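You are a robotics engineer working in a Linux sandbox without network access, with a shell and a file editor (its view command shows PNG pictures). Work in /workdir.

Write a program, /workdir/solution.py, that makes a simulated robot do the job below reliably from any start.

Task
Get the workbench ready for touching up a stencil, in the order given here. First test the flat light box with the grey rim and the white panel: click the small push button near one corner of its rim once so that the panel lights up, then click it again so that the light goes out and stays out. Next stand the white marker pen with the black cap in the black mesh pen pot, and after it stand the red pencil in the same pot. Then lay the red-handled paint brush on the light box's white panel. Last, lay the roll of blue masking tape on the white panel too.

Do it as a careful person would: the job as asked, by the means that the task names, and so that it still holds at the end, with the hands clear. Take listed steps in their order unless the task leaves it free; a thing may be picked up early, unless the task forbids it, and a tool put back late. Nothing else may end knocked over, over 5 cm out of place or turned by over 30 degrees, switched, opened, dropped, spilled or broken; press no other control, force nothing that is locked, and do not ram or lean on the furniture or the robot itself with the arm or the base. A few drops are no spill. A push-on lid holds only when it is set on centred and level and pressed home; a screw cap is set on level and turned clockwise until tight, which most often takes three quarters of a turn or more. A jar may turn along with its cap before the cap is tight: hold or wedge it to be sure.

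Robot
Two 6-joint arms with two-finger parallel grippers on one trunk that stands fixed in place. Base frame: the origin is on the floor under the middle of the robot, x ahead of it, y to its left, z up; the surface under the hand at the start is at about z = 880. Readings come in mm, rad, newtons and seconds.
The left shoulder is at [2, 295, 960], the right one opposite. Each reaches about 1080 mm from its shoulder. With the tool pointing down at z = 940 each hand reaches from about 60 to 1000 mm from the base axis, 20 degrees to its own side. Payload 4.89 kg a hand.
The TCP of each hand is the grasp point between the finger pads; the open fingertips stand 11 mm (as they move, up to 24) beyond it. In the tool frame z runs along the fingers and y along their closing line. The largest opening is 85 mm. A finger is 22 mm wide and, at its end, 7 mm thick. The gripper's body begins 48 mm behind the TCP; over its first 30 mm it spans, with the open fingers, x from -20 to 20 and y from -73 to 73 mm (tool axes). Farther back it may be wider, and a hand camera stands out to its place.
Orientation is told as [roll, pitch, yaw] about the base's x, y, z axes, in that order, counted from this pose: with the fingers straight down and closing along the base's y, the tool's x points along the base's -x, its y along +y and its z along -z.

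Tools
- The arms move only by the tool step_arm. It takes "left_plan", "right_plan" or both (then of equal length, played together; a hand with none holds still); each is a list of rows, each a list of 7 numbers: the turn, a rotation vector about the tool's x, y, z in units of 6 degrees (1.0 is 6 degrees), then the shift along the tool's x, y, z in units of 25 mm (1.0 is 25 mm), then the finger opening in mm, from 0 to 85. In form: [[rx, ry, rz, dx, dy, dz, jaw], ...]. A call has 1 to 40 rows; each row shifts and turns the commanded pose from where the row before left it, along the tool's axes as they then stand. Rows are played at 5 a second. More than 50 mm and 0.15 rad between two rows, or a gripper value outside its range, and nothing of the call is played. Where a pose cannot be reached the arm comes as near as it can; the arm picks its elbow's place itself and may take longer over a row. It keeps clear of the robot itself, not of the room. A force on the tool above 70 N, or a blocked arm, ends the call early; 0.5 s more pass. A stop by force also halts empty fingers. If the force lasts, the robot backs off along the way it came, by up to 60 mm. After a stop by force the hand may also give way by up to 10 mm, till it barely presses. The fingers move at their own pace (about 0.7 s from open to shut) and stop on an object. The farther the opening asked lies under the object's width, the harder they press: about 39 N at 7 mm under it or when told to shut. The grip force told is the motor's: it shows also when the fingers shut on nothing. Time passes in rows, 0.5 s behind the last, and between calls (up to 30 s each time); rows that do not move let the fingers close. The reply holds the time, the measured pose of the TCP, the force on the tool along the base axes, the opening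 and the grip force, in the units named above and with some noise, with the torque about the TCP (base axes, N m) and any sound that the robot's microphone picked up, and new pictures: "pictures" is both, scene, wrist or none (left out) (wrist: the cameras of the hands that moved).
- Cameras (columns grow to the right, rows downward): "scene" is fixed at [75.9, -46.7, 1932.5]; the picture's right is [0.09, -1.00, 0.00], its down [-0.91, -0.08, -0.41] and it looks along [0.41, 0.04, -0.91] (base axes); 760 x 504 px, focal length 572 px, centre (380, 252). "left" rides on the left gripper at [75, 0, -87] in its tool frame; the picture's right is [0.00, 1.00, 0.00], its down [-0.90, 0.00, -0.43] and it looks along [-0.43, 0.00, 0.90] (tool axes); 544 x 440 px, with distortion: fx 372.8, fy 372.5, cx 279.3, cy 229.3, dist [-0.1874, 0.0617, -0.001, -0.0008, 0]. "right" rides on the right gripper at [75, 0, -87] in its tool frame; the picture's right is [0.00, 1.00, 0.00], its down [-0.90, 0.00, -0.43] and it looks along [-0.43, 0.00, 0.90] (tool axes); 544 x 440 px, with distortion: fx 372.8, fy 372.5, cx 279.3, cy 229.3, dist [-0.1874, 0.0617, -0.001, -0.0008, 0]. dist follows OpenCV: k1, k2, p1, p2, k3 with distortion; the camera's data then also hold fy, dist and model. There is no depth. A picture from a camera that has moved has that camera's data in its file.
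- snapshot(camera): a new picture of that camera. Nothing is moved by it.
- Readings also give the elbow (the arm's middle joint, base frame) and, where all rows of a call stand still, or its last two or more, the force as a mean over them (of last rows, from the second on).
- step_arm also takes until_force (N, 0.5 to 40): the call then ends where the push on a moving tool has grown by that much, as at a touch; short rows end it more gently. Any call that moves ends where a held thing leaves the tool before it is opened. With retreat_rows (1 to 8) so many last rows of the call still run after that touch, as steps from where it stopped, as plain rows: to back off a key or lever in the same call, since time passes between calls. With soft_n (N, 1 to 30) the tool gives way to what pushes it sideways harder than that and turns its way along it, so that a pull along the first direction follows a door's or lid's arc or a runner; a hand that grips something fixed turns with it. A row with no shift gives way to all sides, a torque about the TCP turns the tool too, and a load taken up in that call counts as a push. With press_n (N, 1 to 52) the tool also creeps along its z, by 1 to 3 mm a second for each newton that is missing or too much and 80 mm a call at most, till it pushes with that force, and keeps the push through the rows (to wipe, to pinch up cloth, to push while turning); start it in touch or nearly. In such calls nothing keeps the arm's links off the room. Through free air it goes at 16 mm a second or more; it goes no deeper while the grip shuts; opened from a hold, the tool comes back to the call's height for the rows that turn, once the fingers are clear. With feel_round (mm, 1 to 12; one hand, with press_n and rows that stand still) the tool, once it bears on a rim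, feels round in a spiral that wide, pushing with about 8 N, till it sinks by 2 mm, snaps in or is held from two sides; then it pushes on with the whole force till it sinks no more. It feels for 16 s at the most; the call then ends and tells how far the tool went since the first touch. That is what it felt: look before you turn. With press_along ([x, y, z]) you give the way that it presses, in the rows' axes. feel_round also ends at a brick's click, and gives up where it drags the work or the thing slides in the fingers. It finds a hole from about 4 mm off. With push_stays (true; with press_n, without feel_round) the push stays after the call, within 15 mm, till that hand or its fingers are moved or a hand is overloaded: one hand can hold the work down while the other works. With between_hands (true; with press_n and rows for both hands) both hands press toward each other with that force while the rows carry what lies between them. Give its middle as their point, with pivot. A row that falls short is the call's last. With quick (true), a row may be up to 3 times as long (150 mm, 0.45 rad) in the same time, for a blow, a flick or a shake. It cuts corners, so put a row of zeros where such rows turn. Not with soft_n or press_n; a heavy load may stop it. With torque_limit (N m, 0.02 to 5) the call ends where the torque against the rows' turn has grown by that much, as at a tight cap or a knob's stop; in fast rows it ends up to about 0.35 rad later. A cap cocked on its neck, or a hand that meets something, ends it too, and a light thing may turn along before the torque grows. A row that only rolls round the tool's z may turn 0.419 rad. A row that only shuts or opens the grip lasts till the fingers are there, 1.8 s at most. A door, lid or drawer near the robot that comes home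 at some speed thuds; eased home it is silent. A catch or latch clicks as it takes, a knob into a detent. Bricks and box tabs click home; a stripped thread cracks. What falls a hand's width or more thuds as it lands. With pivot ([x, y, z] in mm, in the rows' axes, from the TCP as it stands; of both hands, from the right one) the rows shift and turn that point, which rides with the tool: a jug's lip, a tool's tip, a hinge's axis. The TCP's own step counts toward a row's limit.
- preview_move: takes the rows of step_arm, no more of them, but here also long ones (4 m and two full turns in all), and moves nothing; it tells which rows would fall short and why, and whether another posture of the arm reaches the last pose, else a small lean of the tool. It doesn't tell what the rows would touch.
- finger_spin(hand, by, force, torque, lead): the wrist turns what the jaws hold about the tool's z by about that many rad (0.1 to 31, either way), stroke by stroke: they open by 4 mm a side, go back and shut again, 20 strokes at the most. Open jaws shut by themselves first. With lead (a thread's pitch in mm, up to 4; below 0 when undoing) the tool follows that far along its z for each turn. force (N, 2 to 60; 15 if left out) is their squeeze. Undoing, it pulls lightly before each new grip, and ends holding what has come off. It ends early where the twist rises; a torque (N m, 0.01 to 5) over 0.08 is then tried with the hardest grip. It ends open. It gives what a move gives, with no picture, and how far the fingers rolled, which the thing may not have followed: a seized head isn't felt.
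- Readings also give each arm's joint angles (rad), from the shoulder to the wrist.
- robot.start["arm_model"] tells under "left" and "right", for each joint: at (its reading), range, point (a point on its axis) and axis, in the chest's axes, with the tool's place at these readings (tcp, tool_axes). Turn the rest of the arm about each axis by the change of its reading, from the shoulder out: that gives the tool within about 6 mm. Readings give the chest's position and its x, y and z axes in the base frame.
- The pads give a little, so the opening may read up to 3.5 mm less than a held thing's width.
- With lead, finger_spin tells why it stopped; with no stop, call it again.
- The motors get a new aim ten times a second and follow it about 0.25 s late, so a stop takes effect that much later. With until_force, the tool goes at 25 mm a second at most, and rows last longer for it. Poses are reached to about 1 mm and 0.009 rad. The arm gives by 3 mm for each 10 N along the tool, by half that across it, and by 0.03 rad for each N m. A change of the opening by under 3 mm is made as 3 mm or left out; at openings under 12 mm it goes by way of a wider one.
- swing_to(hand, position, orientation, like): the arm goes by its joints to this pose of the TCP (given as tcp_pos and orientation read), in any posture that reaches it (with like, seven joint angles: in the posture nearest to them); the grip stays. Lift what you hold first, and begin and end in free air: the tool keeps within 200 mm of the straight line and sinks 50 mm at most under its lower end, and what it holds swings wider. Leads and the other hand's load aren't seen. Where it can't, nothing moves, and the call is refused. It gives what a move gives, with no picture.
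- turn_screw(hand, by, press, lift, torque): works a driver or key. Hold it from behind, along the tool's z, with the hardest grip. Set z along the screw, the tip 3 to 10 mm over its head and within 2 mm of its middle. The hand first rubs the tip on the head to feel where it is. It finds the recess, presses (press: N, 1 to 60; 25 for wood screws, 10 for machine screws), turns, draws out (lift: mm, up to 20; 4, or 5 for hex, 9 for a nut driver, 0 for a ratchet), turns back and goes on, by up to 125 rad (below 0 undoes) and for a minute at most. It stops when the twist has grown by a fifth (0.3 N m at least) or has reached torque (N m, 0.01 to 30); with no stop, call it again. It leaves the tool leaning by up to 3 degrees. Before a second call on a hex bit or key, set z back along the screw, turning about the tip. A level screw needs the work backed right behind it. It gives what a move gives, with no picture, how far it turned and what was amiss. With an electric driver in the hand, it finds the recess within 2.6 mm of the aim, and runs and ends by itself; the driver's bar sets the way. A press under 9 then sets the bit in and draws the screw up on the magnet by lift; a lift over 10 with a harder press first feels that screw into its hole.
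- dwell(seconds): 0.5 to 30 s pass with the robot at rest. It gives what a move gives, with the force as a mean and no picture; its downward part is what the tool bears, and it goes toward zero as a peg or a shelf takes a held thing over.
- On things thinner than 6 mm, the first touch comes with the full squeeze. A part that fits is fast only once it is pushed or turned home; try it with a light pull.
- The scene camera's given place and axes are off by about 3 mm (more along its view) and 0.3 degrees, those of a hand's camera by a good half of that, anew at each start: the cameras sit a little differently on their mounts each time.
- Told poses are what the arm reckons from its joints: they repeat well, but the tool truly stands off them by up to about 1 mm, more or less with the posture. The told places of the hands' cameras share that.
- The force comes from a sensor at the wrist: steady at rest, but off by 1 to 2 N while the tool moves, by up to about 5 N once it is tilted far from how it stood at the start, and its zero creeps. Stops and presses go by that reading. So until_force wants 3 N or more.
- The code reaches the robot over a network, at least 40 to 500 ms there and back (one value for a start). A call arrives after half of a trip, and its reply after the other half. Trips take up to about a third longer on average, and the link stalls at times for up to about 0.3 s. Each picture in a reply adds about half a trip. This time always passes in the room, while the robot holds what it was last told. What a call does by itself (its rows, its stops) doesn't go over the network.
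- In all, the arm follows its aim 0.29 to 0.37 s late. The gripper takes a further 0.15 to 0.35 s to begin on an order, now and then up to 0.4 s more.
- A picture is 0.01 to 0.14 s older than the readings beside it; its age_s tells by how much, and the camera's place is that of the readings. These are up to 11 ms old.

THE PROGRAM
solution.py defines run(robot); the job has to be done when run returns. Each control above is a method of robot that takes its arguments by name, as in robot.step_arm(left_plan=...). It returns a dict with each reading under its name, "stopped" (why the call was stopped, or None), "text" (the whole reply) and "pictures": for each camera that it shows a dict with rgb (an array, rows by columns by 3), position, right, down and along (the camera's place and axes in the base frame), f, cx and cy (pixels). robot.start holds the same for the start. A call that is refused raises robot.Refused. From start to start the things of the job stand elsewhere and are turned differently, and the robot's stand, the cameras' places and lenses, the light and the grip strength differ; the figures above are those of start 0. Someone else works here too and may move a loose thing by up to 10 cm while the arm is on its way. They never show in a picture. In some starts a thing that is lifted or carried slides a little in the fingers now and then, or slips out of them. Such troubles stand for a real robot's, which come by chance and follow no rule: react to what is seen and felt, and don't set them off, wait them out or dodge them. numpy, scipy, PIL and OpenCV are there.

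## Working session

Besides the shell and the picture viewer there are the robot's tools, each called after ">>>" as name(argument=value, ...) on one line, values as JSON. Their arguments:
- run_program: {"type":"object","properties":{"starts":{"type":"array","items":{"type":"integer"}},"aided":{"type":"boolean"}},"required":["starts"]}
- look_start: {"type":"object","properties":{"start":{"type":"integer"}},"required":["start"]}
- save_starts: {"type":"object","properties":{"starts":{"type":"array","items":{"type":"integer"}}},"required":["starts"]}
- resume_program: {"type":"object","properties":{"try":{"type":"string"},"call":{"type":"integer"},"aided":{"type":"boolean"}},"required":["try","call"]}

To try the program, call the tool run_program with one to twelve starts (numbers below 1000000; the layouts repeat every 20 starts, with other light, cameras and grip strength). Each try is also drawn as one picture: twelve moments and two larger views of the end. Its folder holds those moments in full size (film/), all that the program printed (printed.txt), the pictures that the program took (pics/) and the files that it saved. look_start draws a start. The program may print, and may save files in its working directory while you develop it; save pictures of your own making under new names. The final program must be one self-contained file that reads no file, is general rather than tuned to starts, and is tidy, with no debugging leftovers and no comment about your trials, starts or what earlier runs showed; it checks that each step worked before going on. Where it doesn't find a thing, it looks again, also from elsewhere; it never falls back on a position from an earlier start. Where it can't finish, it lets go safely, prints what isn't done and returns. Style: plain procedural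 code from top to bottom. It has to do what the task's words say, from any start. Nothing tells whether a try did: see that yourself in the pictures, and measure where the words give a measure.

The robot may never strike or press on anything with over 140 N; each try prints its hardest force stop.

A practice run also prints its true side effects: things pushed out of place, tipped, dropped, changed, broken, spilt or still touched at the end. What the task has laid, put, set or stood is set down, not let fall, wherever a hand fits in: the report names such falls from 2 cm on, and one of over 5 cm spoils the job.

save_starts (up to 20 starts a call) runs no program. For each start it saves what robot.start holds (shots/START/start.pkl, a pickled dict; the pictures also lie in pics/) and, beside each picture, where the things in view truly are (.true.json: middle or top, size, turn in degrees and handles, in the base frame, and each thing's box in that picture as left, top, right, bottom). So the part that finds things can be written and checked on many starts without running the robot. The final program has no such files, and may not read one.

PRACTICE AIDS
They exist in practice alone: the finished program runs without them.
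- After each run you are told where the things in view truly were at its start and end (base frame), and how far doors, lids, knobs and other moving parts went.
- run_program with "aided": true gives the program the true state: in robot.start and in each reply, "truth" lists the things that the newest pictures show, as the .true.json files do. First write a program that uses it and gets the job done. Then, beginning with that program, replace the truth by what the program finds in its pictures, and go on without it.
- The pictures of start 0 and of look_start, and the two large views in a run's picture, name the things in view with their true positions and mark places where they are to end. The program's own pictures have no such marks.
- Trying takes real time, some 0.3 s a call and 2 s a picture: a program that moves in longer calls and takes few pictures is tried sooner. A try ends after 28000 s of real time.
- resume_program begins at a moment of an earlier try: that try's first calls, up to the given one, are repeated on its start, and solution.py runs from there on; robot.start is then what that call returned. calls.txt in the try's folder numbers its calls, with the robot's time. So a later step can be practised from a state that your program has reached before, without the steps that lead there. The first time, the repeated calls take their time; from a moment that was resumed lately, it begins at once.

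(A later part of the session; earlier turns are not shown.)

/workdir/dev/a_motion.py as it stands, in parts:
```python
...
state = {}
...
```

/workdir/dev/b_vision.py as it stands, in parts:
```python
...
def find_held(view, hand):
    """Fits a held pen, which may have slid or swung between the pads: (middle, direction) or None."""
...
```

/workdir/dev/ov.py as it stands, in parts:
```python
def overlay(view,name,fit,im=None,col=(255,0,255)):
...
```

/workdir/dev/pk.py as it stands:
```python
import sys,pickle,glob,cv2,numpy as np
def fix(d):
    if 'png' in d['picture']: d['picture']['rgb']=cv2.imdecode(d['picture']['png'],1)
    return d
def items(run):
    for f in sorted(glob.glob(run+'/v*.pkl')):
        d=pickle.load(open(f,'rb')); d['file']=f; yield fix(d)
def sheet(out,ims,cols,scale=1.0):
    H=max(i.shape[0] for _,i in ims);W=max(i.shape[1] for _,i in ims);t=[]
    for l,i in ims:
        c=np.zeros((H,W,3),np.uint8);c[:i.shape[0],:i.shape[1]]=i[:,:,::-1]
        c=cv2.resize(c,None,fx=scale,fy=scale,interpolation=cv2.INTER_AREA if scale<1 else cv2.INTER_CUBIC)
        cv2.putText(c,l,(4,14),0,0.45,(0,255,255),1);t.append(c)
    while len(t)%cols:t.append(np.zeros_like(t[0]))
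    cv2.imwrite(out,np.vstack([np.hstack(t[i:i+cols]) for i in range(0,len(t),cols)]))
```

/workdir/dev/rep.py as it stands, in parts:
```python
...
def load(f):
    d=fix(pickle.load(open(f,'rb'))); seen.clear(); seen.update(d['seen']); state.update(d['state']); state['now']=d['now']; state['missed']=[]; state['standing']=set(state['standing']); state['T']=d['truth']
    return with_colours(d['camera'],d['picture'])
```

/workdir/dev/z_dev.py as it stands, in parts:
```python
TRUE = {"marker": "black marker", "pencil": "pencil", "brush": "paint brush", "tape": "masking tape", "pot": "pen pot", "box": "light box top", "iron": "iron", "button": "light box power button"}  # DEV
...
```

```bash
cd /workdir && cat dev/lg.sh; for s in 2 4 12 14 15 16 17 19; do echo "== $s"; grep -E "glow|^in |laid at|LOST|SPY|held|standing" runs/012_start$s/log.txt | cut -c1-170; done | head -220
```

```text
#!/bin/bash
# lg.sh run from_pattern to_pattern
sed -n "/$2/,/$3/p" /workdir/runs/$1/log.txt | grep -v 'see scene' | sed 's/\.0\b//g; s/  */ /g; s/, /,/g' | cut -c1-${4:-150}
== 2
glow 1.77 False
glow 2.36 True
glow 1.73 False
SPY lifted marker (array([5.6, 0.5, 1.8]), 90)
    see left marker held (0.58, 0.5) ([408.0, 90.0, 1072.0], [0.2, 0.0, 0.98]) ERR [-2. -0. -1.] tilt 11/11
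in -0.9 [1. 1. 0.] [0.86 0.5 ]
    see any marker standing (0.83, 1.0) ([420.0, 88.0, 948.0], [0.46, -0.02, 0.89]) ERR [ 2.  1. -1.] tilt 19/27
    see any marker standing (0.8, 1.0) ([419.0, 88.0, 948.0], [0.46, -0.03, 0.89]) ERR [ 1.  1. -1.] tilt 19/27
SPY lifted pencil (array([ 1. ,  0.8, -0.2]), 1)
    see left pencil held (1.0, 0.68) ([413.0, 68.0, 1117.0], [-0.19, 0.05, -0.98]) ERR [-2. -1. -1.] tilt 78/11
    see left pencil held (1.0, 0.74) ([417.0, 107.0, 1122.0], [-0.21, 0.01, -0.98]) ERR [-2. -2. -0.] tilt 78/12
in -2.0 [-0.  1.  0.] [0.89 0.44]
    see any pencil standing (0.84, 1.0) ([422.0, 98.0, 958.0], [-0.56, 0.04, -0.83]) ERR [6. 1. 3.] tilt 59/34
    see any marker standing (0.87, 1.0) ([419.0, 85.0, 948.0], [0.45, -0.06, 0.89]) ERR [ 1.  0. -0.] tilt 19/27
    see any pencil standing (0.86, 1.0) ([422.0, 98.0, 958.0], [-0.56, 0.04, -0.83]) ERR [6. 1. 3.] tilt 59/34
SPY lifted brush (array([-0.6,  1. , -0.2]), 0)
SPY over box brush (array([-0.9,  1. ,  0. ]), 1)
laid at -0.6
    see any marker standing (0.82, 1.0) ([418.0, 84.0, 947.0], [0.49, -0.05, 0.87]) ERR [-0. -0. -2.] tilt 19/29
    see any pencil standing (0.84, 1.0) ([422.0, 98.0, 958.0], [-0.56, 0.05, -0.83]) ERR [6. 1. 3.] tilt 59/34
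    see any marker standing (0.83, 1.0) ([417.0, 84.0, 947.0], [0.49, -0.05, 0.87]) ERR [-1. -0. -2.] tilt 19/29
    see any pencil standing (0.84, 1.0) ([422.0, 98.0, 958.0], [-0.56, 0.05, -0.83]) ERR [6. 1. 3.] tilt 59/34
SPY lifted tape (array([-0.4, -0.1,  2.4]), 13)
SPY over box tape (array([-0.2, -0.2,  6. ]), 0)
laid at 5.6
    see any marker standing (0.88, 0.94) ([419.0, 85.0, 950.0], [0.41, -0.05, 0.91]) ERR [ 1. -0.  1.] tilt 19/24
    see any pencil standing (0.82, 0.74) ([425.0, 98.0, 958.0], [0.58, -0.07, 0.81]) ERR [9. 1. 3.] tilt 59/36
    see any marker standing (0.81, 1.0) ([417.0, 84.0, 947.0], [0.49, -0.05, 0.87]) ERR [-1. -0. -2.] tilt 19/29
    see any pencil standing (0.83, 1.0) ([422.0, 98.0, 958.0], [-0.56, 0.05, -0.83]) ERR [6. 1. 3.] tilt 59/34
== 4
glow 1.67 False
glow 2.37 True
glow 1.68 False
SPY lifted marker (array([ 2.2, -0.8,  1.1]), 90)
    see left marker held (0.87, 0.56) ([379.0, 109.0, 1074.0], [0.21, 0.0, 0.98]) ERR [-2.  2. -3.] tilt 12/12
in -3.7 [ 2. -1.  0.] [0.77 0.54]
    see any marker standing (0.79, 1.0) ([389.0, 108.0, 947.0], [0.49, -0.01, 0.87]) ERR [-10.  -3.  -2.] tilt 19/30
    see any marker standing (0.8, 1.0) ([390.0, 108.0, 947.0], [0.49, -0.0, 0.87]) ERR [-9. -3. -2.] tilt 19/30
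SPY lifted pencil (array([-1.1,  0.1, -1.4]), 16)
    see left pencil held (0.92, 0.74) ([394.0, 91.0, 1120.0], [-0.2, 0.05, -0.98]) ERR [-0. -1. -2.] tilt 79/12
in -3.9 [-1. -0.  0.] [0.8  0.74]
    see any pencil standing (0.8, 1.0) ([392.0, 96.0, 961.0], [-0.51, 0.06, -0.86]) ERR [-2. -3.  5.] tilt 62/31
    see any marker standing (0.78, 1.0) ([389.0, 110.0, 947.0], [0.5, -0.03, 0.87]) ERR [-10.  -1.  -2.] tilt 19/30
    see any pencil standing (0.72, 1.0) ([395.0, 95.0, 958.0], [0.57, -0.0, 0.82]) ERR [ 1. -4.  2.] tilt 62/35
SPY lifted brush (array([-3.6,  0.3,  0.2]), 0)
SPY over box brush (array([-4.6, -0.4,  0. ]), 1)
laid at 0.0
    see any marker standing (0.79, 1.0) ([391.0, 110.0, 949.0], [0.38, -0.04, 0.92]) ERR [-7. -1.  1.] tilt 19/23
    see any pencil standing (0.8, 1.0) ([392.0, 96.0, 961.0], [-0.51, 0.06, -0.86]) ERR [-2. -3.  5.] tilt 62/31
    see any marker standing (0.78, 1.0) ([389.0, 110.0, 947.0], [0.5, -0.03, 0.87]) ERR [-10.  -1.  -2.] tilt 19/30
    see any pencil standing (0.71, 1.0) ([395.0, 95.0, 958.0], [0.57, -0.0, 0.82]) ERR [ 1. -4.  2.] tilt 62/35
SPY lifted tape (array([ 0.5, -1.2, -4.6]), 17)
SPY over box tape (array([ 0.8, -1.7, -3.5]), 1)
laid at -3.5
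    see any marker standing (0.88, 0.72) ([388.0, 110.0, 947.0], [0.5, -0.04, 0.87]) ERR [-11.  -1.  -2.] tilt 19/30
    see any pencil standing (0.81, 0.74) ([393.0, 95.0, 959.0], [0.57, 0.0, 0.82]) ERR [-1. -4.  3.] tilt 62/35
    see any marker standing (0.73, 1.0) ([391.0, 110.0, 948.0], [0.45, -0.04, 0.89]) ERR [-8. -1. -1.] tilt 19/27
    see any pencil standing (0.88, 1.0) ([390.0, 96.0, 959.0], [-0.54, 0.04, -0.84]) ERR [-4. -3.  3.] tilt 62/33
== 12
glow 1.7 False
glow 2.6 True
glow 1.73 False
SPY lifted marker (array([ 3.9, -0.6,  2.4]), 90)
    see left marker held (0.88, 0.56) ([420.0, 101.0, 1071.0], [0.21, 0.0, 0.98]) ERR [-2.  2. -3.] tilt 12/12
in -3.6 [-0.  2.  0.] [0.76 0.56]
    see any marker standing (0.71, 1.0) ([426.0, 103.0, 946.0], [0.48, 0.18, 0.86]) ERR [-9. -6. -2.] tilt 19/31
    see any marker standing (0.77, 1.0) ([431.0, 106.0, 949.0], [0.4, 0.1, 0.91]) ERR [-4. -2.  1.] tilt 19/24
SPY lifted pencil (array([ 0. , -0.2,  0. ]), 1)
    see left pencil held (1.0, 0.68) ([415.0, 103.0, 1117.0], [0.04, -0.19, -0.98]) ERR [ 1. -1. -3.] tilt 78/11
in -5.7 [0. 0. 0.] [0.87 0.76]
    see any pencil standing (0.86, 1.0) ([411.0, 117.0, 958.0], [0.13, -0.55, -0.83]) ERR [-2.  1.  3.] tilt 74/34
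    see any marker standing (0.63, 1.0) ([431.0, 107.0, 949.0], [0.38, 0.1, 0.92]) ERR [-2. -2.  1.] tilt 19/23
    see any pencil standing (0.85, 1.0) ([411.0, 117.0, 958.0], [0.13, -0.55, -0.83]) ERR [-2.  1.  3.] tilt 74/34
SPY lifted brush (array([0.2, 1.1, 0. ]), 0)
SPY over box brush (array([-0.2,  0.5,  0.3]), 1)
laid at -0.5
    see any marker standing (0.63, 1.0) ([431.0, 107.0, 949.0], [0.38, 0.1, 0.92]) ERR [-2. -2.  1.] tilt 19/23
    see any pencil standing (0.85, 1.0) ([411.0, 117.0, 958.0], [0.13, -0.55, -0.83]) ERR [-2.  1.  3.] tilt 74/34
    see any marker standing (0.63, 1.0) ([431.0, 107.0, 949.0], [0.38, 0.1, 0.92]) ERR [-2. -2.  1.] tilt 19/23
    see any pencil standing (0.84, 1.0) ([411.0, 117.0, 958.0], [0.13, -0.55, -0.83]) ERR [-2.  1.  3.] tilt 74/34
SPY lifted tape (array([ 0. , -0.5, -3.3]), 15)
SPY over box tape (array([-0.3, -0.6, -2.8]), 1)
laid at -2.2
    see any marker standing (0.58, 1.0) ([431.0, 107.0, 949.0], [0.38, 0.1, 0.92]) ERR [-2. -2.  1.] tilt 19/23
    see any pencil standing (0.84, 1.0) ([411.0, 116.0, 958.0], [0.12, -0.55, -0.83]) ERR [-2.  0.  3.] tilt 74/34
    see any marker standing (0.62, 1.0) ([431.0, 107.0, 949.0], [0.38, 0.1, 0.92]) ERR [-2. -2.  1.] tilt 19/23
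    see any pencil standing (0.81, 1.0) ([411.0, 117.0, 958.0], [0.13, -0.55, -0.83]) ERR [-2.  1.  3.] tilt 74/34
== 14
glow 1.62 False
glow 2.4 True
glow 1.64 False
SPY lifted marker (array([ 5. , -0.1,  2.3]), 90)
    see left marker held (0.83, 0.56) ([336.0, 58.0, 1074.0], [0.21, 0.0, 0.98]) ERR [-1.  2.  0.] tilt 12/12
in 0.4 [1. 0. 0.] [0.71 0.56]
    see any marker standing (0.62, 1.0) ([342.0, 59.0, 946.0], [0.48, 0.19, 0.86]) ERR [-5. -6. -2.] tilt 19/31
    see any marker standing (0.62, 1.0) ([342.0, 59.0, 946.0], [0.48, 0.19, 0.86]) ERR [-5. -6. -2.] tilt 19/31
SPY lifted pencil (array([1.9, 0.1, 1. ]), 0)
    see left pencil held (0.72, 0.68) ([345.0, 34.0, 1119.0], [-0.18, 0.1, -0.98]) ERR [-1. -2.  1.] tilt 78/12
in -0.9 [0. 0. 0.] [0.72 0.82]
    see any pencil standing (0.82, 1.0) ([343.0, 47.0, 957.0], [-0.53, 0.24, -0.81]) ERR [ 0. -4.  2.] tilt 54/36
    see any marker standing (0.41, 1.0) ([342.0, 59.0, 946.0], [0.48, 0.19, 0.86]) ERR [-5. -6. -2.] tilt 19/31
    see any pencil standing (0.82, 1.0) ([343.0, 47.0, 957.0], [-0.53, 0.25, -0.81]) ERR [-0. -4.  2.] tilt 54/36
SPY lifted brush (array([ 1.6, -0.8, -0.2]), 0)
SPY over box brush (array([ 2.5, -0.4, -0. ]), 1)
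laid at -0.2
    see any marker standing (0.41, 1.0) ([342.0, 60.0, 946.0], [0.48, 0.19, 0.86]) ERR [-5. -6. -2.] tilt 19/31
    see any pencil standing (0.82, 1.0) ([343.0, 47.0, 957.0], [-0.53, 0.25, -0.81]) ERR [ 0. -4.  2.] tilt 54/36
    see any marker standing (0.4, 1.0) ([342.0, 60.0, 946.0], [0.48, 0.19, 0.86]) ERR [-5. -6. -2.] tilt 19/31
    see any pencil standing (0.82, 1.0) ([343.0, 47.0, 957.0], [-0.53, 0.25, -0.81]) ERR [ 0. -4.  2.] tilt 54/36
SPY lifted tape (array([ 1. , -0.8, -0. ]), 16)
SPY over box tape (array([ 0.2, -0.3,  0.6]), 3)
laid at 3.1
    see any marker standing (0.38, 1.0) ([342.0, 59.0, 946.0], [0.48, 0.19, 0.86]) ERR [-5. -6. -2.] tilt 19/31
    see any pencil standing (0.82, 1.0) ([343.0, 47.0, 957.0], [-0.53, 0.25, -0.81]) ERR [ 0. -4.  2.] tilt 54/36
    see any marker standing (0.42, 1.0) ([345.0, 60.0, 949.0], [0.39, 0.14, 0.91]) ERR [-2. -6.  0.] tilt 19/24
    see any pencil standing (0.8, 1.0) ([344.0, 47.0, 957.0], [-0.52, 0.24, -0.82]) ERR [ 1. -4.  2.] tilt 54/35
== 15
glow 1.65 False
glow 2.68 True
glow 1.67 False
SPY lifted marker (array([4.8, 0. , 1.3]), 90)
    see left marker held (0.89, 0.44) ([342.0, 129.0, 1061.0], [0.2, -0.01, 0.98]) ERR [ -0.  -1. -13.] tilt 12/12
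in -13.4 [1. 1. 0.] [0.81 0.54]
    see any marker standing (0.5, 1.0) ([351.0, 133.0, 949.0], [0.41, 0.03, 0.91]) ERR [-1. -3. -0.] tilt 18/24
    see any marker standing (0.49, 1.0) ([351.0, 133.0, 949.0], [0.41, 0.03, 0.91]) ERR [-1. -3. -0.] tilt 18/24
SPY lifted pencil (array([ 0.7,  1.7, -0.2]), 3)
    see left pencil held (0.67, 0.84) ([361.0, 110.0, 1144.0], [-0.2, 0.04, -0.98]) ERR [ 6. -4. 24.] tilt 78/12
in 21.8 [ 1. -2.  0.] [0.67 0.88]
    see any pencil standing (0.82, 1.0) ([351.0, 125.0, 958.0], [-0.58, 0.05, -0.82]) ERR [ 2. -2.  3.] tilt 56/35
    see any marker standing (0.54, 1.0) ([350.0, 139.0, 950.0], [0.39, 0.03, 0.92]) ERR [-1. -1. -0.] tilt 18/23
    see any pencil standing (0.81, 1.0) ([351.0, 125.0, 958.0], [-0.58, 0.05, -0.82]) ERR [ 2. -2.  3.] tilt 56/35
SPY lifted brush (array([-0.6,  1.2, -0.4]), 2)
SPY over box brush (array([-1.2,  0.7,  0.6]), 2)
laid at 0.3
    see any marker standing (0.51, 1.0) ([350.0, 139.0, 950.0], [0.4, 0.04, 0.92]) ERR [-2. -1. -0.] tilt 18/24
    see any pencil standing (0.82, 1.0) ([351.0, 125.0, 958.0], [-0.58, 0.05, -0.82]) ERR [ 2. -2.  3.] tilt 56/35
    see any marker standing (0.55, 1.0) ([351.0, 139.0, 950.0], [0.38, 0.04, 0.92]) ERR [-1. -0. -0.] tilt 18/23
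    see any pencil standing (0.82, 1.0) ([351.0, 125.0, 958.0], [-0.58, 0.05, -0.82]) ERR [ 2. -2.  3.] tilt 56/35
SPY lifted tape (array([ 0.9, -1.7, -1.6]), 15)
SPY over box tape (array([ 1.9, -1.3, -1.2]), 1)
laid at -0.5
    see any marker standing (0.67, 1.0) ([351.0, 139.0, 950.0], [0.37, 0.04, 0.93]) ERR [-0. -0. -0.] tilt 18/22
    see any pencil standing (0.82, 1.0) ([351.0, 125.0, 958.0], [-0.57, 0.05, -0.82]) ERR [ 2. -2.  3.] tilt 56/35
    see any marker standing (0.56, 1.0) ([351.0, 139.0, 950.0], [0.39, 0.04, 0.92]) ERR [-1. -0. -0.] tilt 18/23
    see any pencil standing (0.82, 1.0) ([351.0, 125.0, 958.0], [-0.57, 0.05, -0.82]) ERR [ 2. -2.  3.] tilt 56/35
== 16
glow 1.76 False
glow 2.42 True
glow 1.73 False
SPY lifted marker (array([4.3, 0.7, 1. ]), 90)
    see left marker held (0.77, 0.61) ([335.0, 66.0, 1078.0], [0.2, -0.0, 0.98]) ERR [1. 1. 3.] tilt 12/12
in 2.0 [2. 2. 0.] [0.78 0.56]
    see any marker standing (0.62, 1.0) ([345.0, 65.0, 949.0], [0.42, 0.01, 0.91]) ERR [-2.  5.  1.] tilt 21/25
    see any marker standing (0.63, 1.0) ([345.0, 65.0, 949.0], [0.42, 0.01, 0.91]) ERR [-2.  5.  1.] tilt 21/25
SPY lifted pencil (array([0.6, 2. , 0.7]), 1)
    see left pencil held (0.93, 0.74) ([347.0, 38.0, 1121.0], [-0.18, 0.05, -0.98]) ERR [ 0. -2.  1.] tilt 78/11
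in -1.9 [-1.  1.  0.] [0.74 0.82]
    see any pencil standing (0.76, 1.0) ([345.0, 53.0, 959.0], [-0.55, 0.08, -0.83]) ERR [1. 5. 3.] tilt 70/34
    see any marker standing (0.67, 1.0) ([342.0, 67.0, 948.0], [0.45, -0.04, 0.89]) ERR [-3.  7.  0.] tilt 23/27
    see any pencil standing (0.74, 1.0) ([345.0, 53.0, 959.0], [-0.56, 0.07, -0.82]) ERR [1. 5. 3.] tilt 70/34
SPY lifted brush (array([ 0.1,  1.1, -0.2]), 2)
SPY over box brush (array([-0.1,  0.9,  0.4]), 2)
laid at -0.7
    see any marker standing (0.67, 1.0) ([343.0, 67.0, 948.0], [0.45, -0.04, 0.89]) ERR [-2.  7.  0.] tilt 23/27
    see any pencil standing (0.76, 1.0) ([345.0, 53.0, 959.0], [-0.56, 0.08, -0.83]) ERR [1. 5. 3.] tilt 70/34
    see any marker standing (0.61, 1.0) ([339.0, 67.0, 945.0], [0.52, -0.03, 0.85]) ERR [-6.  7. -2.] tilt 23/31
    see any pencil standing (0.75, 1.0) ([345.0, 53.0, 959.0], [-0.56, 0.07, -0.83]) ERR [1. 5. 3.] tilt 70/34
SPY lifted tape (array([-0.5, -1.6, -0.6]), 13)
SPY over box tape (array([-0.3, -1.3, -1.3]), 0)
laid at -0.8
    see any marker standing (0.63, 1.0) ([340.0, 67.0, 945.0], [0.53, -0.03, 0.85]) ERR [-5.  7. -2.] tilt 23/32
    see any pencil standing (0.73, 1.0) ([345.0, 53.0, 959.0], [-0.57, 0.07, -0.82]) ERR [1. 5. 3.] tilt 70/35
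    see any marker standing (0.67, 1.0) ([342.0, 67.0, 948.0], [0.45, -0.04, 0.89]) ERR [-3.  7.  0.] tilt 23/27
    see any pencil standing (0.77, 1.0) ([345.0, 53.0, 959.0], [-0.55, 0.07, -0.83]) ERR [1. 5. 3.] tilt 70/34
== 17
glow 1.61 False
glow 2.32 True
glow 1.62 False
SPY lifted marker (array([ 5.7, -1.2,  2.1]), 90)
    see left marker held (0.91, 0.56) ([399.0, 165.0, 1069.0], [0.21, -0.0, 0.98]) ERR [-0.  1. -5.] tilt 12/12
in -5.2 [1. 3. 0.] [0.78 0.6 ]
    see any marker standing (0.84, 1.0) ([403.0, 172.0, 948.0], [0.45, 0.1, 0.89]) ERR [ 7.  5. -0.] tilt 19/27
    see any marker standing (0.83, 1.0) ([404.0, 172.0, 948.0], [0.45, 0.1, 0.89]) ERR [ 8.  5. -0.] tilt 19/27
SPY lifted pencil (array([-0. ,  3.1,  0.2]), 0)
    see left pencil held (0.92, 0.84) ([401.0, 148.0, 1119.0], [-0.21, 0.01, -0.98]) ERR [ 1. -1. -2.] tilt 78/12
in -2.6 [-1.  1.  0.] [0.76 0.94]
    see any pencil standing (0.79, 1.0) ([411.0, 156.0, 962.0], [-0.48, 0.05, -0.87]) ERR [16.  5.  6.] tilt 55/29
    see any marker standing (0.76, 1.0) ([403.0, 174.0, 947.0], [0.48, 0.05, 0.87]) ERR [ 7.  7. -2.] tilt 19/29
    see any pencil standing (0.79, 1.0) ([411.0, 156.0, 962.0], [-0.48, 0.06, -0.87]) ERR [16.  5.  6.] tilt 55/29
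SPY lifted brush (array([-0.9,  1.9, -0.2]), 0)
SPY over box brush (array([-1.6,  1.9,  0.1]), 1)
laid at -0.4
    see any marker standing (0.76, 1.0) ([403.0, 174.0, 947.0], [0.48, 0.05, 0.87]) ERR [ 7.  7. -2.] tilt 19/29
    see any pencil standing (0.79, 1.0) ([411.0, 157.0, 962.0], [-0.48, 0.06, -0.87]) ERR [16.  6.  6.] tilt 55/29
    see any marker standing (0.75, 1.0) ([403.0, 174.0, 947.0], [0.48, 0.05, 0.87]) ERR [ 7.  7. -2.] tilt 19/29
    see any pencil standing (0.78, 1.0) ([411.0, 157.0, 962.0], [-0.48, 0.06, -0.87]) ERR [16.  6.  6.] tilt 55/29
SPY lifted tape (array([-0.6, -0.6, -2.8]), 17)
SPY over box tape (array([ 0.5, -0.3, -2.6]), 5)
laid at -0.7
    see any marker standing (0.65, 1.0) ([402.0, 174.0, 945.0], [0.52, 0.09, 0.85]) ERR [ 6.  7. -3.] tilt 19/32
    see any pencil standing (0.7, 1.0) ([411.0, 156.0, 959.0], [0.57, -0.02, 0.82]) ERR [16.  5.  3.] tilt 55/35
    see any marker standing (0.76, 1.0) ([403.0, 174.0, 947.0], [0.49, 0.05, 0.87]) ERR [ 7.  7. -2.] tilt 19/29
    see any pencil standing (0.78, 1.0) ([411.0, 156.0, 962.0], [-0.48, 0.06, -0.87]) ERR [16.  5.  6.] tilt 55/29
== 19
glow 1.72 False
glow 2.63 True
glow 1.71 False
SPY lifted marker (array([3.8, 0.1, 2.3]), 90)
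    see left marker held (0.68, 0.56) ([447.0, 86.0, 1071.0], [0.21, -0.01, 0.98]) ERR [-2. -1. -6.] tilt 12/12
in -6.1 [1. 0. 0.] [0.75 0.62]
    see any marker standing (0.53, 1.0) ([457.0, 90.0, 948.0], [0.45, 0.06, 0.89]) ERR [ 0. -3. -0.] tilt 20/27
    see any marker standing (0.52, 1.0) ([457.0, 90.0, 948.0], [0.45, 0.05, 0.89]) ERR [ 0. -3. -1.] tilt 20/27
  t120 r [ 426.8 -167.9  936.1] err [-0.3 -0.1 -0.1] F [0.3, -0.1, 0.7] jaw 0.0 29.5 stopped in row 10 (right hand): the held thing left the tool; the commanded pose is n
LOST pencil
SPY lifted pencil (array([-0.2,  0.1, -0. ]), 18)
    see left pencil held (0.93, 0.74) ([455.0, 74.0, 1119.0], [-0.22, -0.0, -0.97]) ERR [-1. -1. -3.] tilt 78/13
in -4.4 [-0.  1.  0.] [0.8  0.74]
    see any pencil standing (0.82, 1.0) ([460.0, 78.0, 958.0], [-0.56, -0.04, -0.83]) ERR [ 5. -3.  2.] tilt 55/34
    see any marker standing (0.62, 1.0) ([458.0, 91.0, 950.0], [0.41, 0.01, 0.91]) ERR [ 2. -2.  1.] tilt 20/24
```

```bash
cd /workdir && grep -E "STEP|see .* pot|grasp|^in " runs/012_start12/log.txt | cut -c1-170; grep -B1 -A1 heard runs/012_start17/log.txt | cut -c1-220
```

```text
STEP light
    see scene pot  (0.8, 1.0) ([365.0, 78.0, 880.0], [1.0, 0.0, 0.0]) ERR [-2. -3.] tilt 0/90
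STEP marker
    see scene pot  (0.82, 1.0) ([416.0, 100.0, 880.0], [1.0, 0.0, 0.0]) ERR [-2. -2.] tilt 0/90
grasp marker right [492.3   3.  907.2] [-0.34 -0.   -0.94] [-0.94 -0.    0.34] 37.0
grasp marker right [490.9   5.3 907.3] [-0.42  0.   -0.91] [-0.91  0.    0.42] 37.0
    see left pot  (0.85, 1.0) ([416.0, 105.0, 880.0], [1.0, 0.0, 0.0]) ERR [-2.  3.] tilt 0/90
in -3.6 [-0.  2.  0.] [0.76 0.56]
STEP pencil
    see scene pot  (0.7, 1.0) ([415.0, 100.0, 880.0], [1.0, 0.0, 0.0]) ERR [-3. -2.] tilt 0/90
grasp pencil right [ 424.4 -123.8  907.2] [ 0.12 -0.49 -0.87] [ 0.21 -0.84  0.5 ] 27.6
grasp pencil right [ 423.1 -124.   907.2] [ 0.11 -0.49 -0.87] [ 0.19 -0.85  0.5 ] 27.6
    see left pot  (0.77, 1.0) ([415.0, 100.0, 880.0], [1.0, 0.0, 0.0]) ERR [-3. -2.] tilt 0/90
in -5.7 [0. 0. 0.] [0.87 0.76]
STEP brush
    see scene pot  (0.67, 1.0) ([415.0, 100.0, 880.0], [1.0, 0.0, 0.0]) ERR [-3. -2.] tilt 0/90
grasp brush right [ 360.5 -111.   901.9] [-0. -0. -1.] [-0.  1.  0.] 71
grasp brush right [ 360.4 -113.2  901.9] [-0. -0. -1.] [ 0.01  1.   -0.  ] 71
    see scene pot  (0.67, 1.0) ([415.0, 101.0, 880.0], [1.0, 0.0, 0.0]) ERR [-3. -1.] tilt 0/90
STEP tape
    see scene pot  (0.67, 1.0) ([415.0, 101.0, 880.0], [1.0, 0.0, 0.0]) ERR [-3. -1.] tilt 0/90
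grasp tape left [325.9 245.8 914.4] [-0. -0. -1.] [-1.  0.  0.] 38.0
grasp tape left [326.3 151.6 908.9] [-0.03  0.2  -0.98] [-1.    0.    0.03] 38.0
grasp tape left [326.3 151.4 905.8] [-0.06  0.24 -0.97] [-1.    0.    0.06] 38.0
    see scene pot  (0.68, 1.0) ([415.0, 100.0, 880.0], [1.0, 0.0, 0.0]) ERR [-3. -2.] tilt 0/90
STEP final
    see scene pot  (0.66, 1.0) ([416.0, 101.0, 880.0], [1.0, 0.0, 0.0]) ERR [-2. -1.] tilt 0/90
  t21 l [767.9 105.4 935.7] err [-0.4 -0.4 -0.2] F [0.1, 0.3, -0.4] jaw 0.0 27.1 
  t25 l [768.5 105.5 926.3] err [ 0.2 -0.3  4.5] F [0.4, 0.4, 3.5] jaw 0.0 24.1 heard: click stopped in row 13 (left hand): the force on the tool changed by as much as was asked; the commanded pose now l
  t27 l [767.7 106.3 996.6] err [-0.6  0.5 -1.3] F [0.3, -0.2, 0.1] jaw 0.0 26.7 
--
  t32 l [768.5 105.7 935.7] err [ 0.1 -0.1 -0.2] F [0.0, 0.3, 0.6] jaw 0.0 26.9 
  t36 l [768.9 105.8 926.5] err [0.5 0.  4.7] F [0.5, 0.1, 3.2] jaw 0.0 23.5 heard: click stopped in row 13 (left hand): the force on the tool changed by as much as was asked; the commanded pose now l
  t38 l [768.1 105.6 996.4] err [-0.3 -0.2 -1.5] F [0.2, 0.6, -0.5] jaw 0.0 27.0 
```

```bash
cd /workdir && dev/lg.sh 012_start19 'STEP pencil' 'STEP brush' 170 | head -50; dev/lg.sh 012_start15 'STEP marker' 'STEP brush' 170 | grep -E "PIC|held|release|^in|route l"; cat dev/rep.py dev/ov.py dev/sheet.py
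```

```text
STEP pencil
PIC 12 scene
 see any marker standing (0.52,1) ([457,90,948],[0.45,0.05,0.89]) ERR [ 0. -3. -1.] tilt 20/27
grasp pencil right [ 426.5 -169.2 907.2] [-0.09 0.49 -0.87] [-0.16 0.85 0.5 ] 27.6
 route right 15 68 [105,88] 1120
 t104 r [ 435.9 -218.8 992.6] err [-0.1 -0.5 -1.2] F [0.8,-0.4,0.8] jaw 28 0.1 
PIC 13 right
 see right pencil (1,0.95) ([415,-110,884],[-0.19,0.98,0]) ERR [-1. -0. -0.] tilt 0/90
grasp pencil right [ 426.7 -167.3 907.2] [-0.1 0.49 -0.87] [-0.17 0.85 0.5 ] 27.6
 t106 r [ 436.3 -216.8 993.7] err [-0.1 -0.4 -0.1] F [0.8,-0.4,0.9] jaw 28 0 
 t110 r [ 427.7 -172. 914.8] err [ 0.2 -0.7 0.7] F [0.7,-0.4,0.5] jaw 28 0 
PIC 14 right
 see right pencil low (0.97,0.95) ([415,-112,884],[-0.19,0.98,0]) ERR [-1. -2. -0.] tilt 0/90
 t113 r [ 427. -167.7 907.8] err [ 0.3 -0.4 0.6] F [0.8,-0.5,0.9] jaw 28 0 
 t114 r [ 427.1 -167.8 905.7] err [ 0.1 -0.1 2.9] F [0.3,-0.9,1.5] jaw 28 0.1 stopped in row 5 (right hand): the force on the tool changed by as much as was asked; the co
 t115 r [ 427.1 -167.8 905.8] err [ 0. 0. -0.5] F [0.3,-0.7,1.1] jaw 28 0 
 t118 r [ 427.1 -167.8 906.2] err [0. 0. 0.4] F [0.7,-0.4,1.5] jaw 7.6 37.5 
 t120 r [ 426.8 -167.9 936.1] err [-0.3 -0.1 -0.1] F [0.3,-0.1,0.7] jaw 0 29.5 stopped in row 10 (right hand): the held thing left the tool; the commanded pose is now the
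 t122 r [ 426.9 -167.8 936.1] err [0.1 0.1 0. ] F [0.5,0.1,0.4] jaw 0 30.1 
LOST pencil
 t124 r [ 436.4 -215.9 994.1] err [0. 0.5 0.3] F [0.6,0.2,0.5] jaw 0 29.9 
PIC 15 right
 see right pencil (0.81,1) ([414,-115,884],[-0.18,0.98,0]) ERR [ 0. 0. -0.] tilt 18/90
grasp pencil right [ 424.5 -172. 907.2] [-0.09 0.49 -0.87] [-0.15 0.85 0.5 ] 27.6
 t126 r [ 433.5 -221.7 993.9] err [ 0.1 -0.5 0.1] F [0.8,0.4,1] jaw 28 0 
 t131 r [ 425.3 -175.5 913.2] err [ 0.1 0.5 -0.9] F [0.8,-0.6,0.9] jaw 28 0 
PIC 16 right
 see right pencil low (0.87,0.95) ([414,-116,884],[-0.18,0.98,0]) ERR [-0. -1. -0.] tilt 18/90
 t133 r [ 424.6 -172.3 907.4] err [ 0.1 -0.3 0.2] F [0.6,0,0.8] jaw 28 0 
 t135 r [ 424.5 -172.2 905.6] err [-0.1 0.1 3.2] F [0.4,0.3,1.2] jaw 28 0.3 stopped in row 6 (right hand): the force on the tool changed by as much as was asked; the comm
 t136 r [ 424.5 -172.2 905.6] err [ 0. 0. -0.6] F [0.4,0.3,0.8] jaw 28 0.1 
 t138 r [ 424.5 -171.9 906.6] err [0. 0.3 1. ] F [0.7,0.3,0.6] jaw 7.6 37.5 
 t140 r [ 424.3 -172.2 935.9] err [-0.2 -0.3 -0.7] F [0.6,0.3,0.5] jaw 7.6 38.3 
PIC 17 right
SPY lifted pencil (array([-0.2,0.1,-0. ]),18)
release (array([ 444.18140112,75.43569468,1031.89478206]),np.float64(8.395200272327916))
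 route right 22 8.9 [29,37] 1182
 t147 r [ 445.9 75.2 1182.4] err [ 1.7 -0.2 0.5] F [0.1,-0.2,-1.4] jaw 7.6 37.5 
 route left 12 44.5 [80,65] 1241
 t150 l [ 355.5 232.5 1240.8] err [-0.3 0.3 0.3] F [0.1,0.6,-0.3] jaw 85.1 0.1 
PIC 18 left
 see left pot (0.77,1) ([435,93,880],[1,0,0]) ERR [-4. 4.] tilt 0/90
 see left pencil held (0.93,0.74) ([455,74,1119],[-0.22,-0,-0.97]) ERR [-1. -1. -3.] tilt 78/13
release (array([ 443.41054737,77.12255928,1033.43670415]),np.float64(8.395200053955143))
 t152 r [ 443.4 77.1 1183.7] err [-0. -0. 0.3] F [0,0.1,-1.1] jaw 7.6 37.8 
 t158 r [ 443.4 76.9 1062.3] err [-0. -0.2 -1.1] F [0.3,0.5,-0.2] jaw 7.6 37.8 
 t164 r [ 443.8 77.5 1028.9] err [ 0.4 0.4 17.5] F [0.2,0.3,0] jaw 7.6 38.3 stopped in row 26 (right hand): the force on the tool changed by as much as was asked; the com
 t165 r [ 443.8 77.4 1029. ] err [ 0. -0.1 0.1] F [-0.1,0,-0.5] jaw 7.6 37.6 
PIC 19 left
in -4.4 [-0. 1. 0.] [0.8 0.74]
 route left 16 8.6 [21,37] 1130
PIC 5 scene
PIC 6 right
PIC 7 right
PIC 8 right
release (array([331.46195764,129.60353889,995.09594765]),np.float64(10.19494698532187))
 route left 14 18.4 [37,70] 1274
PIC 9 left
 see left marker held (0.89,0.44) ([342,129,1061],[0.2,-0.01,0.98]) ERR [ -0. -1. -13.] tilt 12/12
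release (array([ 334.34726326,134.43546525,1009.43695848]),np.float64(16.928035233148012))
PIC 10 left
in -13.4 [1. 1. 0.] [0.81 0.54]
 route left 14 9.4 [62,29] 1264
PIC 11 scene
PIC 12 scene
PIC 13 right
PIC 14 right
PIC 15 right
release (array([ 344.01666728,114.9652796 ,1032.17995762]),np.float64(6.621022645441229))
 route left 20 13.9 [36,34] 1241
PIC 16 left
 see left pencil held (0.67,0.84) ([361,110,1144],[-0.2,0.04,-0.98]) ERR [ 6. -4. 24.] tilt 78/12
release (array([ 340.27698981,117.67636021,1008.70481299]),np.float64(6.245672861933656))
PIC 17 left
in 21.8 [ 1. -2. 0.] [0.67 0.88]
 route left 20 13.9 [34,37] 1235
PIC 18 scene
import sys,time,pickle; sys.path.insert(0,'/workdir/dev')
from pk import fix,sheet,items
import os
exec(open('/workdir/solution.py').read()); exec(open('/workdir/dev/ov.py').read())
def log(*a): print(*a)
def load(f):
    d=fix(pickle.load(open(f,'rb'))); seen.clear(); seen.update(d['seen']); state.update(d['state']); state['now']=d['now']; state['missed']=[]; state['standing']=set(state['standing']); state['T']=d['truth']
    return with_colours(d['camera'],d['picture'])
def overlay(view,name,fit,im=None,col=(255,0,255)):
    if im is None: im=view['rgb'].copy()
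    m,d=fit[:2]; colours,edges=OUTLINES[name]
    if name=='tape': first,third=np.cross([0,1,0],d),d
    else: first,third=d,(view['position']-m if name in PENS else UP)
    second=np.cross(third,first); A=np.stack([unit(first),unit(second),unit(np.cross(first,second))])
    P=edges[:,:,0].reshape(-1,3)@A+m; c,r,_=project(view,P)
    for x,y in zip(c,r): cv2.circle(im,(int(x*16),int(y*16)),20,col,-1,cv2.LINE_AA,4)
    return im
import sys,cv2,numpy as np,glob,os
out,cols,scale=sys.argv[1],int(sys.argv[2]),float(sys.argv[3])
fs=sys.argv[4:]
ims=[cv2.imread(f) for f in fs]
H=max(i.shape[0] for i in ims);W=max(i.shape[1] for i in ims)
t=[]
for f,i in zip(fs,ims):
    c=np.zeros((H,W,3),np.uint8);c[:i.shape[0],:i.shape[1]]=i
    c=cv2.resize(c,None,fx=scale,fy=scale,interpolation=cv2.INTER_AREA if scale<1 else cv2.INTER_CUBIC)
    p=f.split('/'); cv2.putText(c,(p[-3] if len(p)>2 else '')+' '+p[-1][:-4],(4,14),0,0.45,(0,255,255),1);t.append(c)
while len(t)%cols:t.append(np.zeros_like(t[0]))
cv2.imwrite(out,np.vstack([np.hstack(t[i:i+cols]) for i in range(0,len(t),cols)]))
```

```bash
cd /workdir && cat dev/pk.py && cat > /tmp/a.py <<'E'
exec(open('/workdir/dev/rep.py').read())
ims=[]
for f,name in (('runs/012_start15/v009.pkl','marker'),('runs/012_start15/v016.pkl','pencil')):
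    v=load(f); fit=find_held(v,'right'); print([(np.round(x[0]),round(x[2],2),round(x[3],2),round(x[4],3)) for x in state['fits']])
    t=state['T'][TRUE[name]]; print(t)
    ims.append(cv2.resize(overlay(v,name,fit),None,fx=1.5,fy=1.5))
cv2.imwrite('/tmp/o.png',np.hstack(ims)[...,::-1])
E
python3 /tmp/a.py
```

```text
import sys,pickle,glob,cv2,numpy as np
def fix(d):
    if 'png' in d['picture']: d['picture']['rgb']=cv2.imdecode(d['picture']['png'],1)
    return d
def items(run):
    for f in sorted(glob.glob(run+'/v*.pkl')):
        d=pickle.load(open(f,'rb')); d['file']=f; yield fix(d)
def sheet(out,ims,cols,scale=1.0):
    H=max(i.shape[0] for _,i in ims);W=max(i.shape[1] for _,i in ims);t=[]
    for l,i in ims:
        c=np.zeros((H,W,3),np.uint8);c[:i.shape[0],:i.shape[1]]=i[:,:,::-1]
        c=cv2.resize(c,None,fx=scale,fy=scale,interpolation=cv2.INTER_AREA if scale<1 else cv2.INTER_CUBIC)
        cv2.putText(c,l,(4,14),0,0.45,(0,255,255),1);t.append(c)
    while len(t)%cols:t.append(np.zeros_like(t[0]))
    cv2.imwrite(out,np.vstack([np.hstack(t[i:i+cols]) for i in range(0,len(t),cols)]))
[(array([ 342.,  129., 1061.]), np.float32(0.89), np.float64(0.44), np.float32(0.179)), (array([ 347.,  131., 1086.]), np.float32(0.74), np.float64(0.5), np.float32(0.168)), (array([ 339.,  129., 1052.]), np.float32(0.76), np.float64(0.5), np.float32(0.158)), (array([ 326.,  131., 1092.]), np.float32(0.83), np.float64(0.22), np.float32(0.103))]
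{'name': 'black marker', 'centre': [341.0, 130.0, 1070.0], 'size': [17.0, 17.0, 124.0], 'yaw': 15.0, 'tilt': 12, 'foot_top_z': [1007.0, 1133.0]}
[(array([ 361.,  110., 1144.]), np.float32(0.67), np.float64(0.84), np.float32(0.343)), (array([ 356.,  112., 1119.]), np.float32(0.74), np.float64(0.74), np.float32(0.333)), (array([ 350.,  116., 1093.]), np.float32(0.43), np.float64(1.0), np.float32(0.183)), (array([ 400.,  102., 1117.]), np.float32(0.29), np.float64(1.0), np.float32(0.074))]
{'name': 'pencil', 'centre': [355.0, 114.0, 1120.0], 'size': [172.0, 8.0, 8.0], 'yaw': 159.0, 'tilt': 78, 'foot_top_z': [1035.0, 1205.0]}
```

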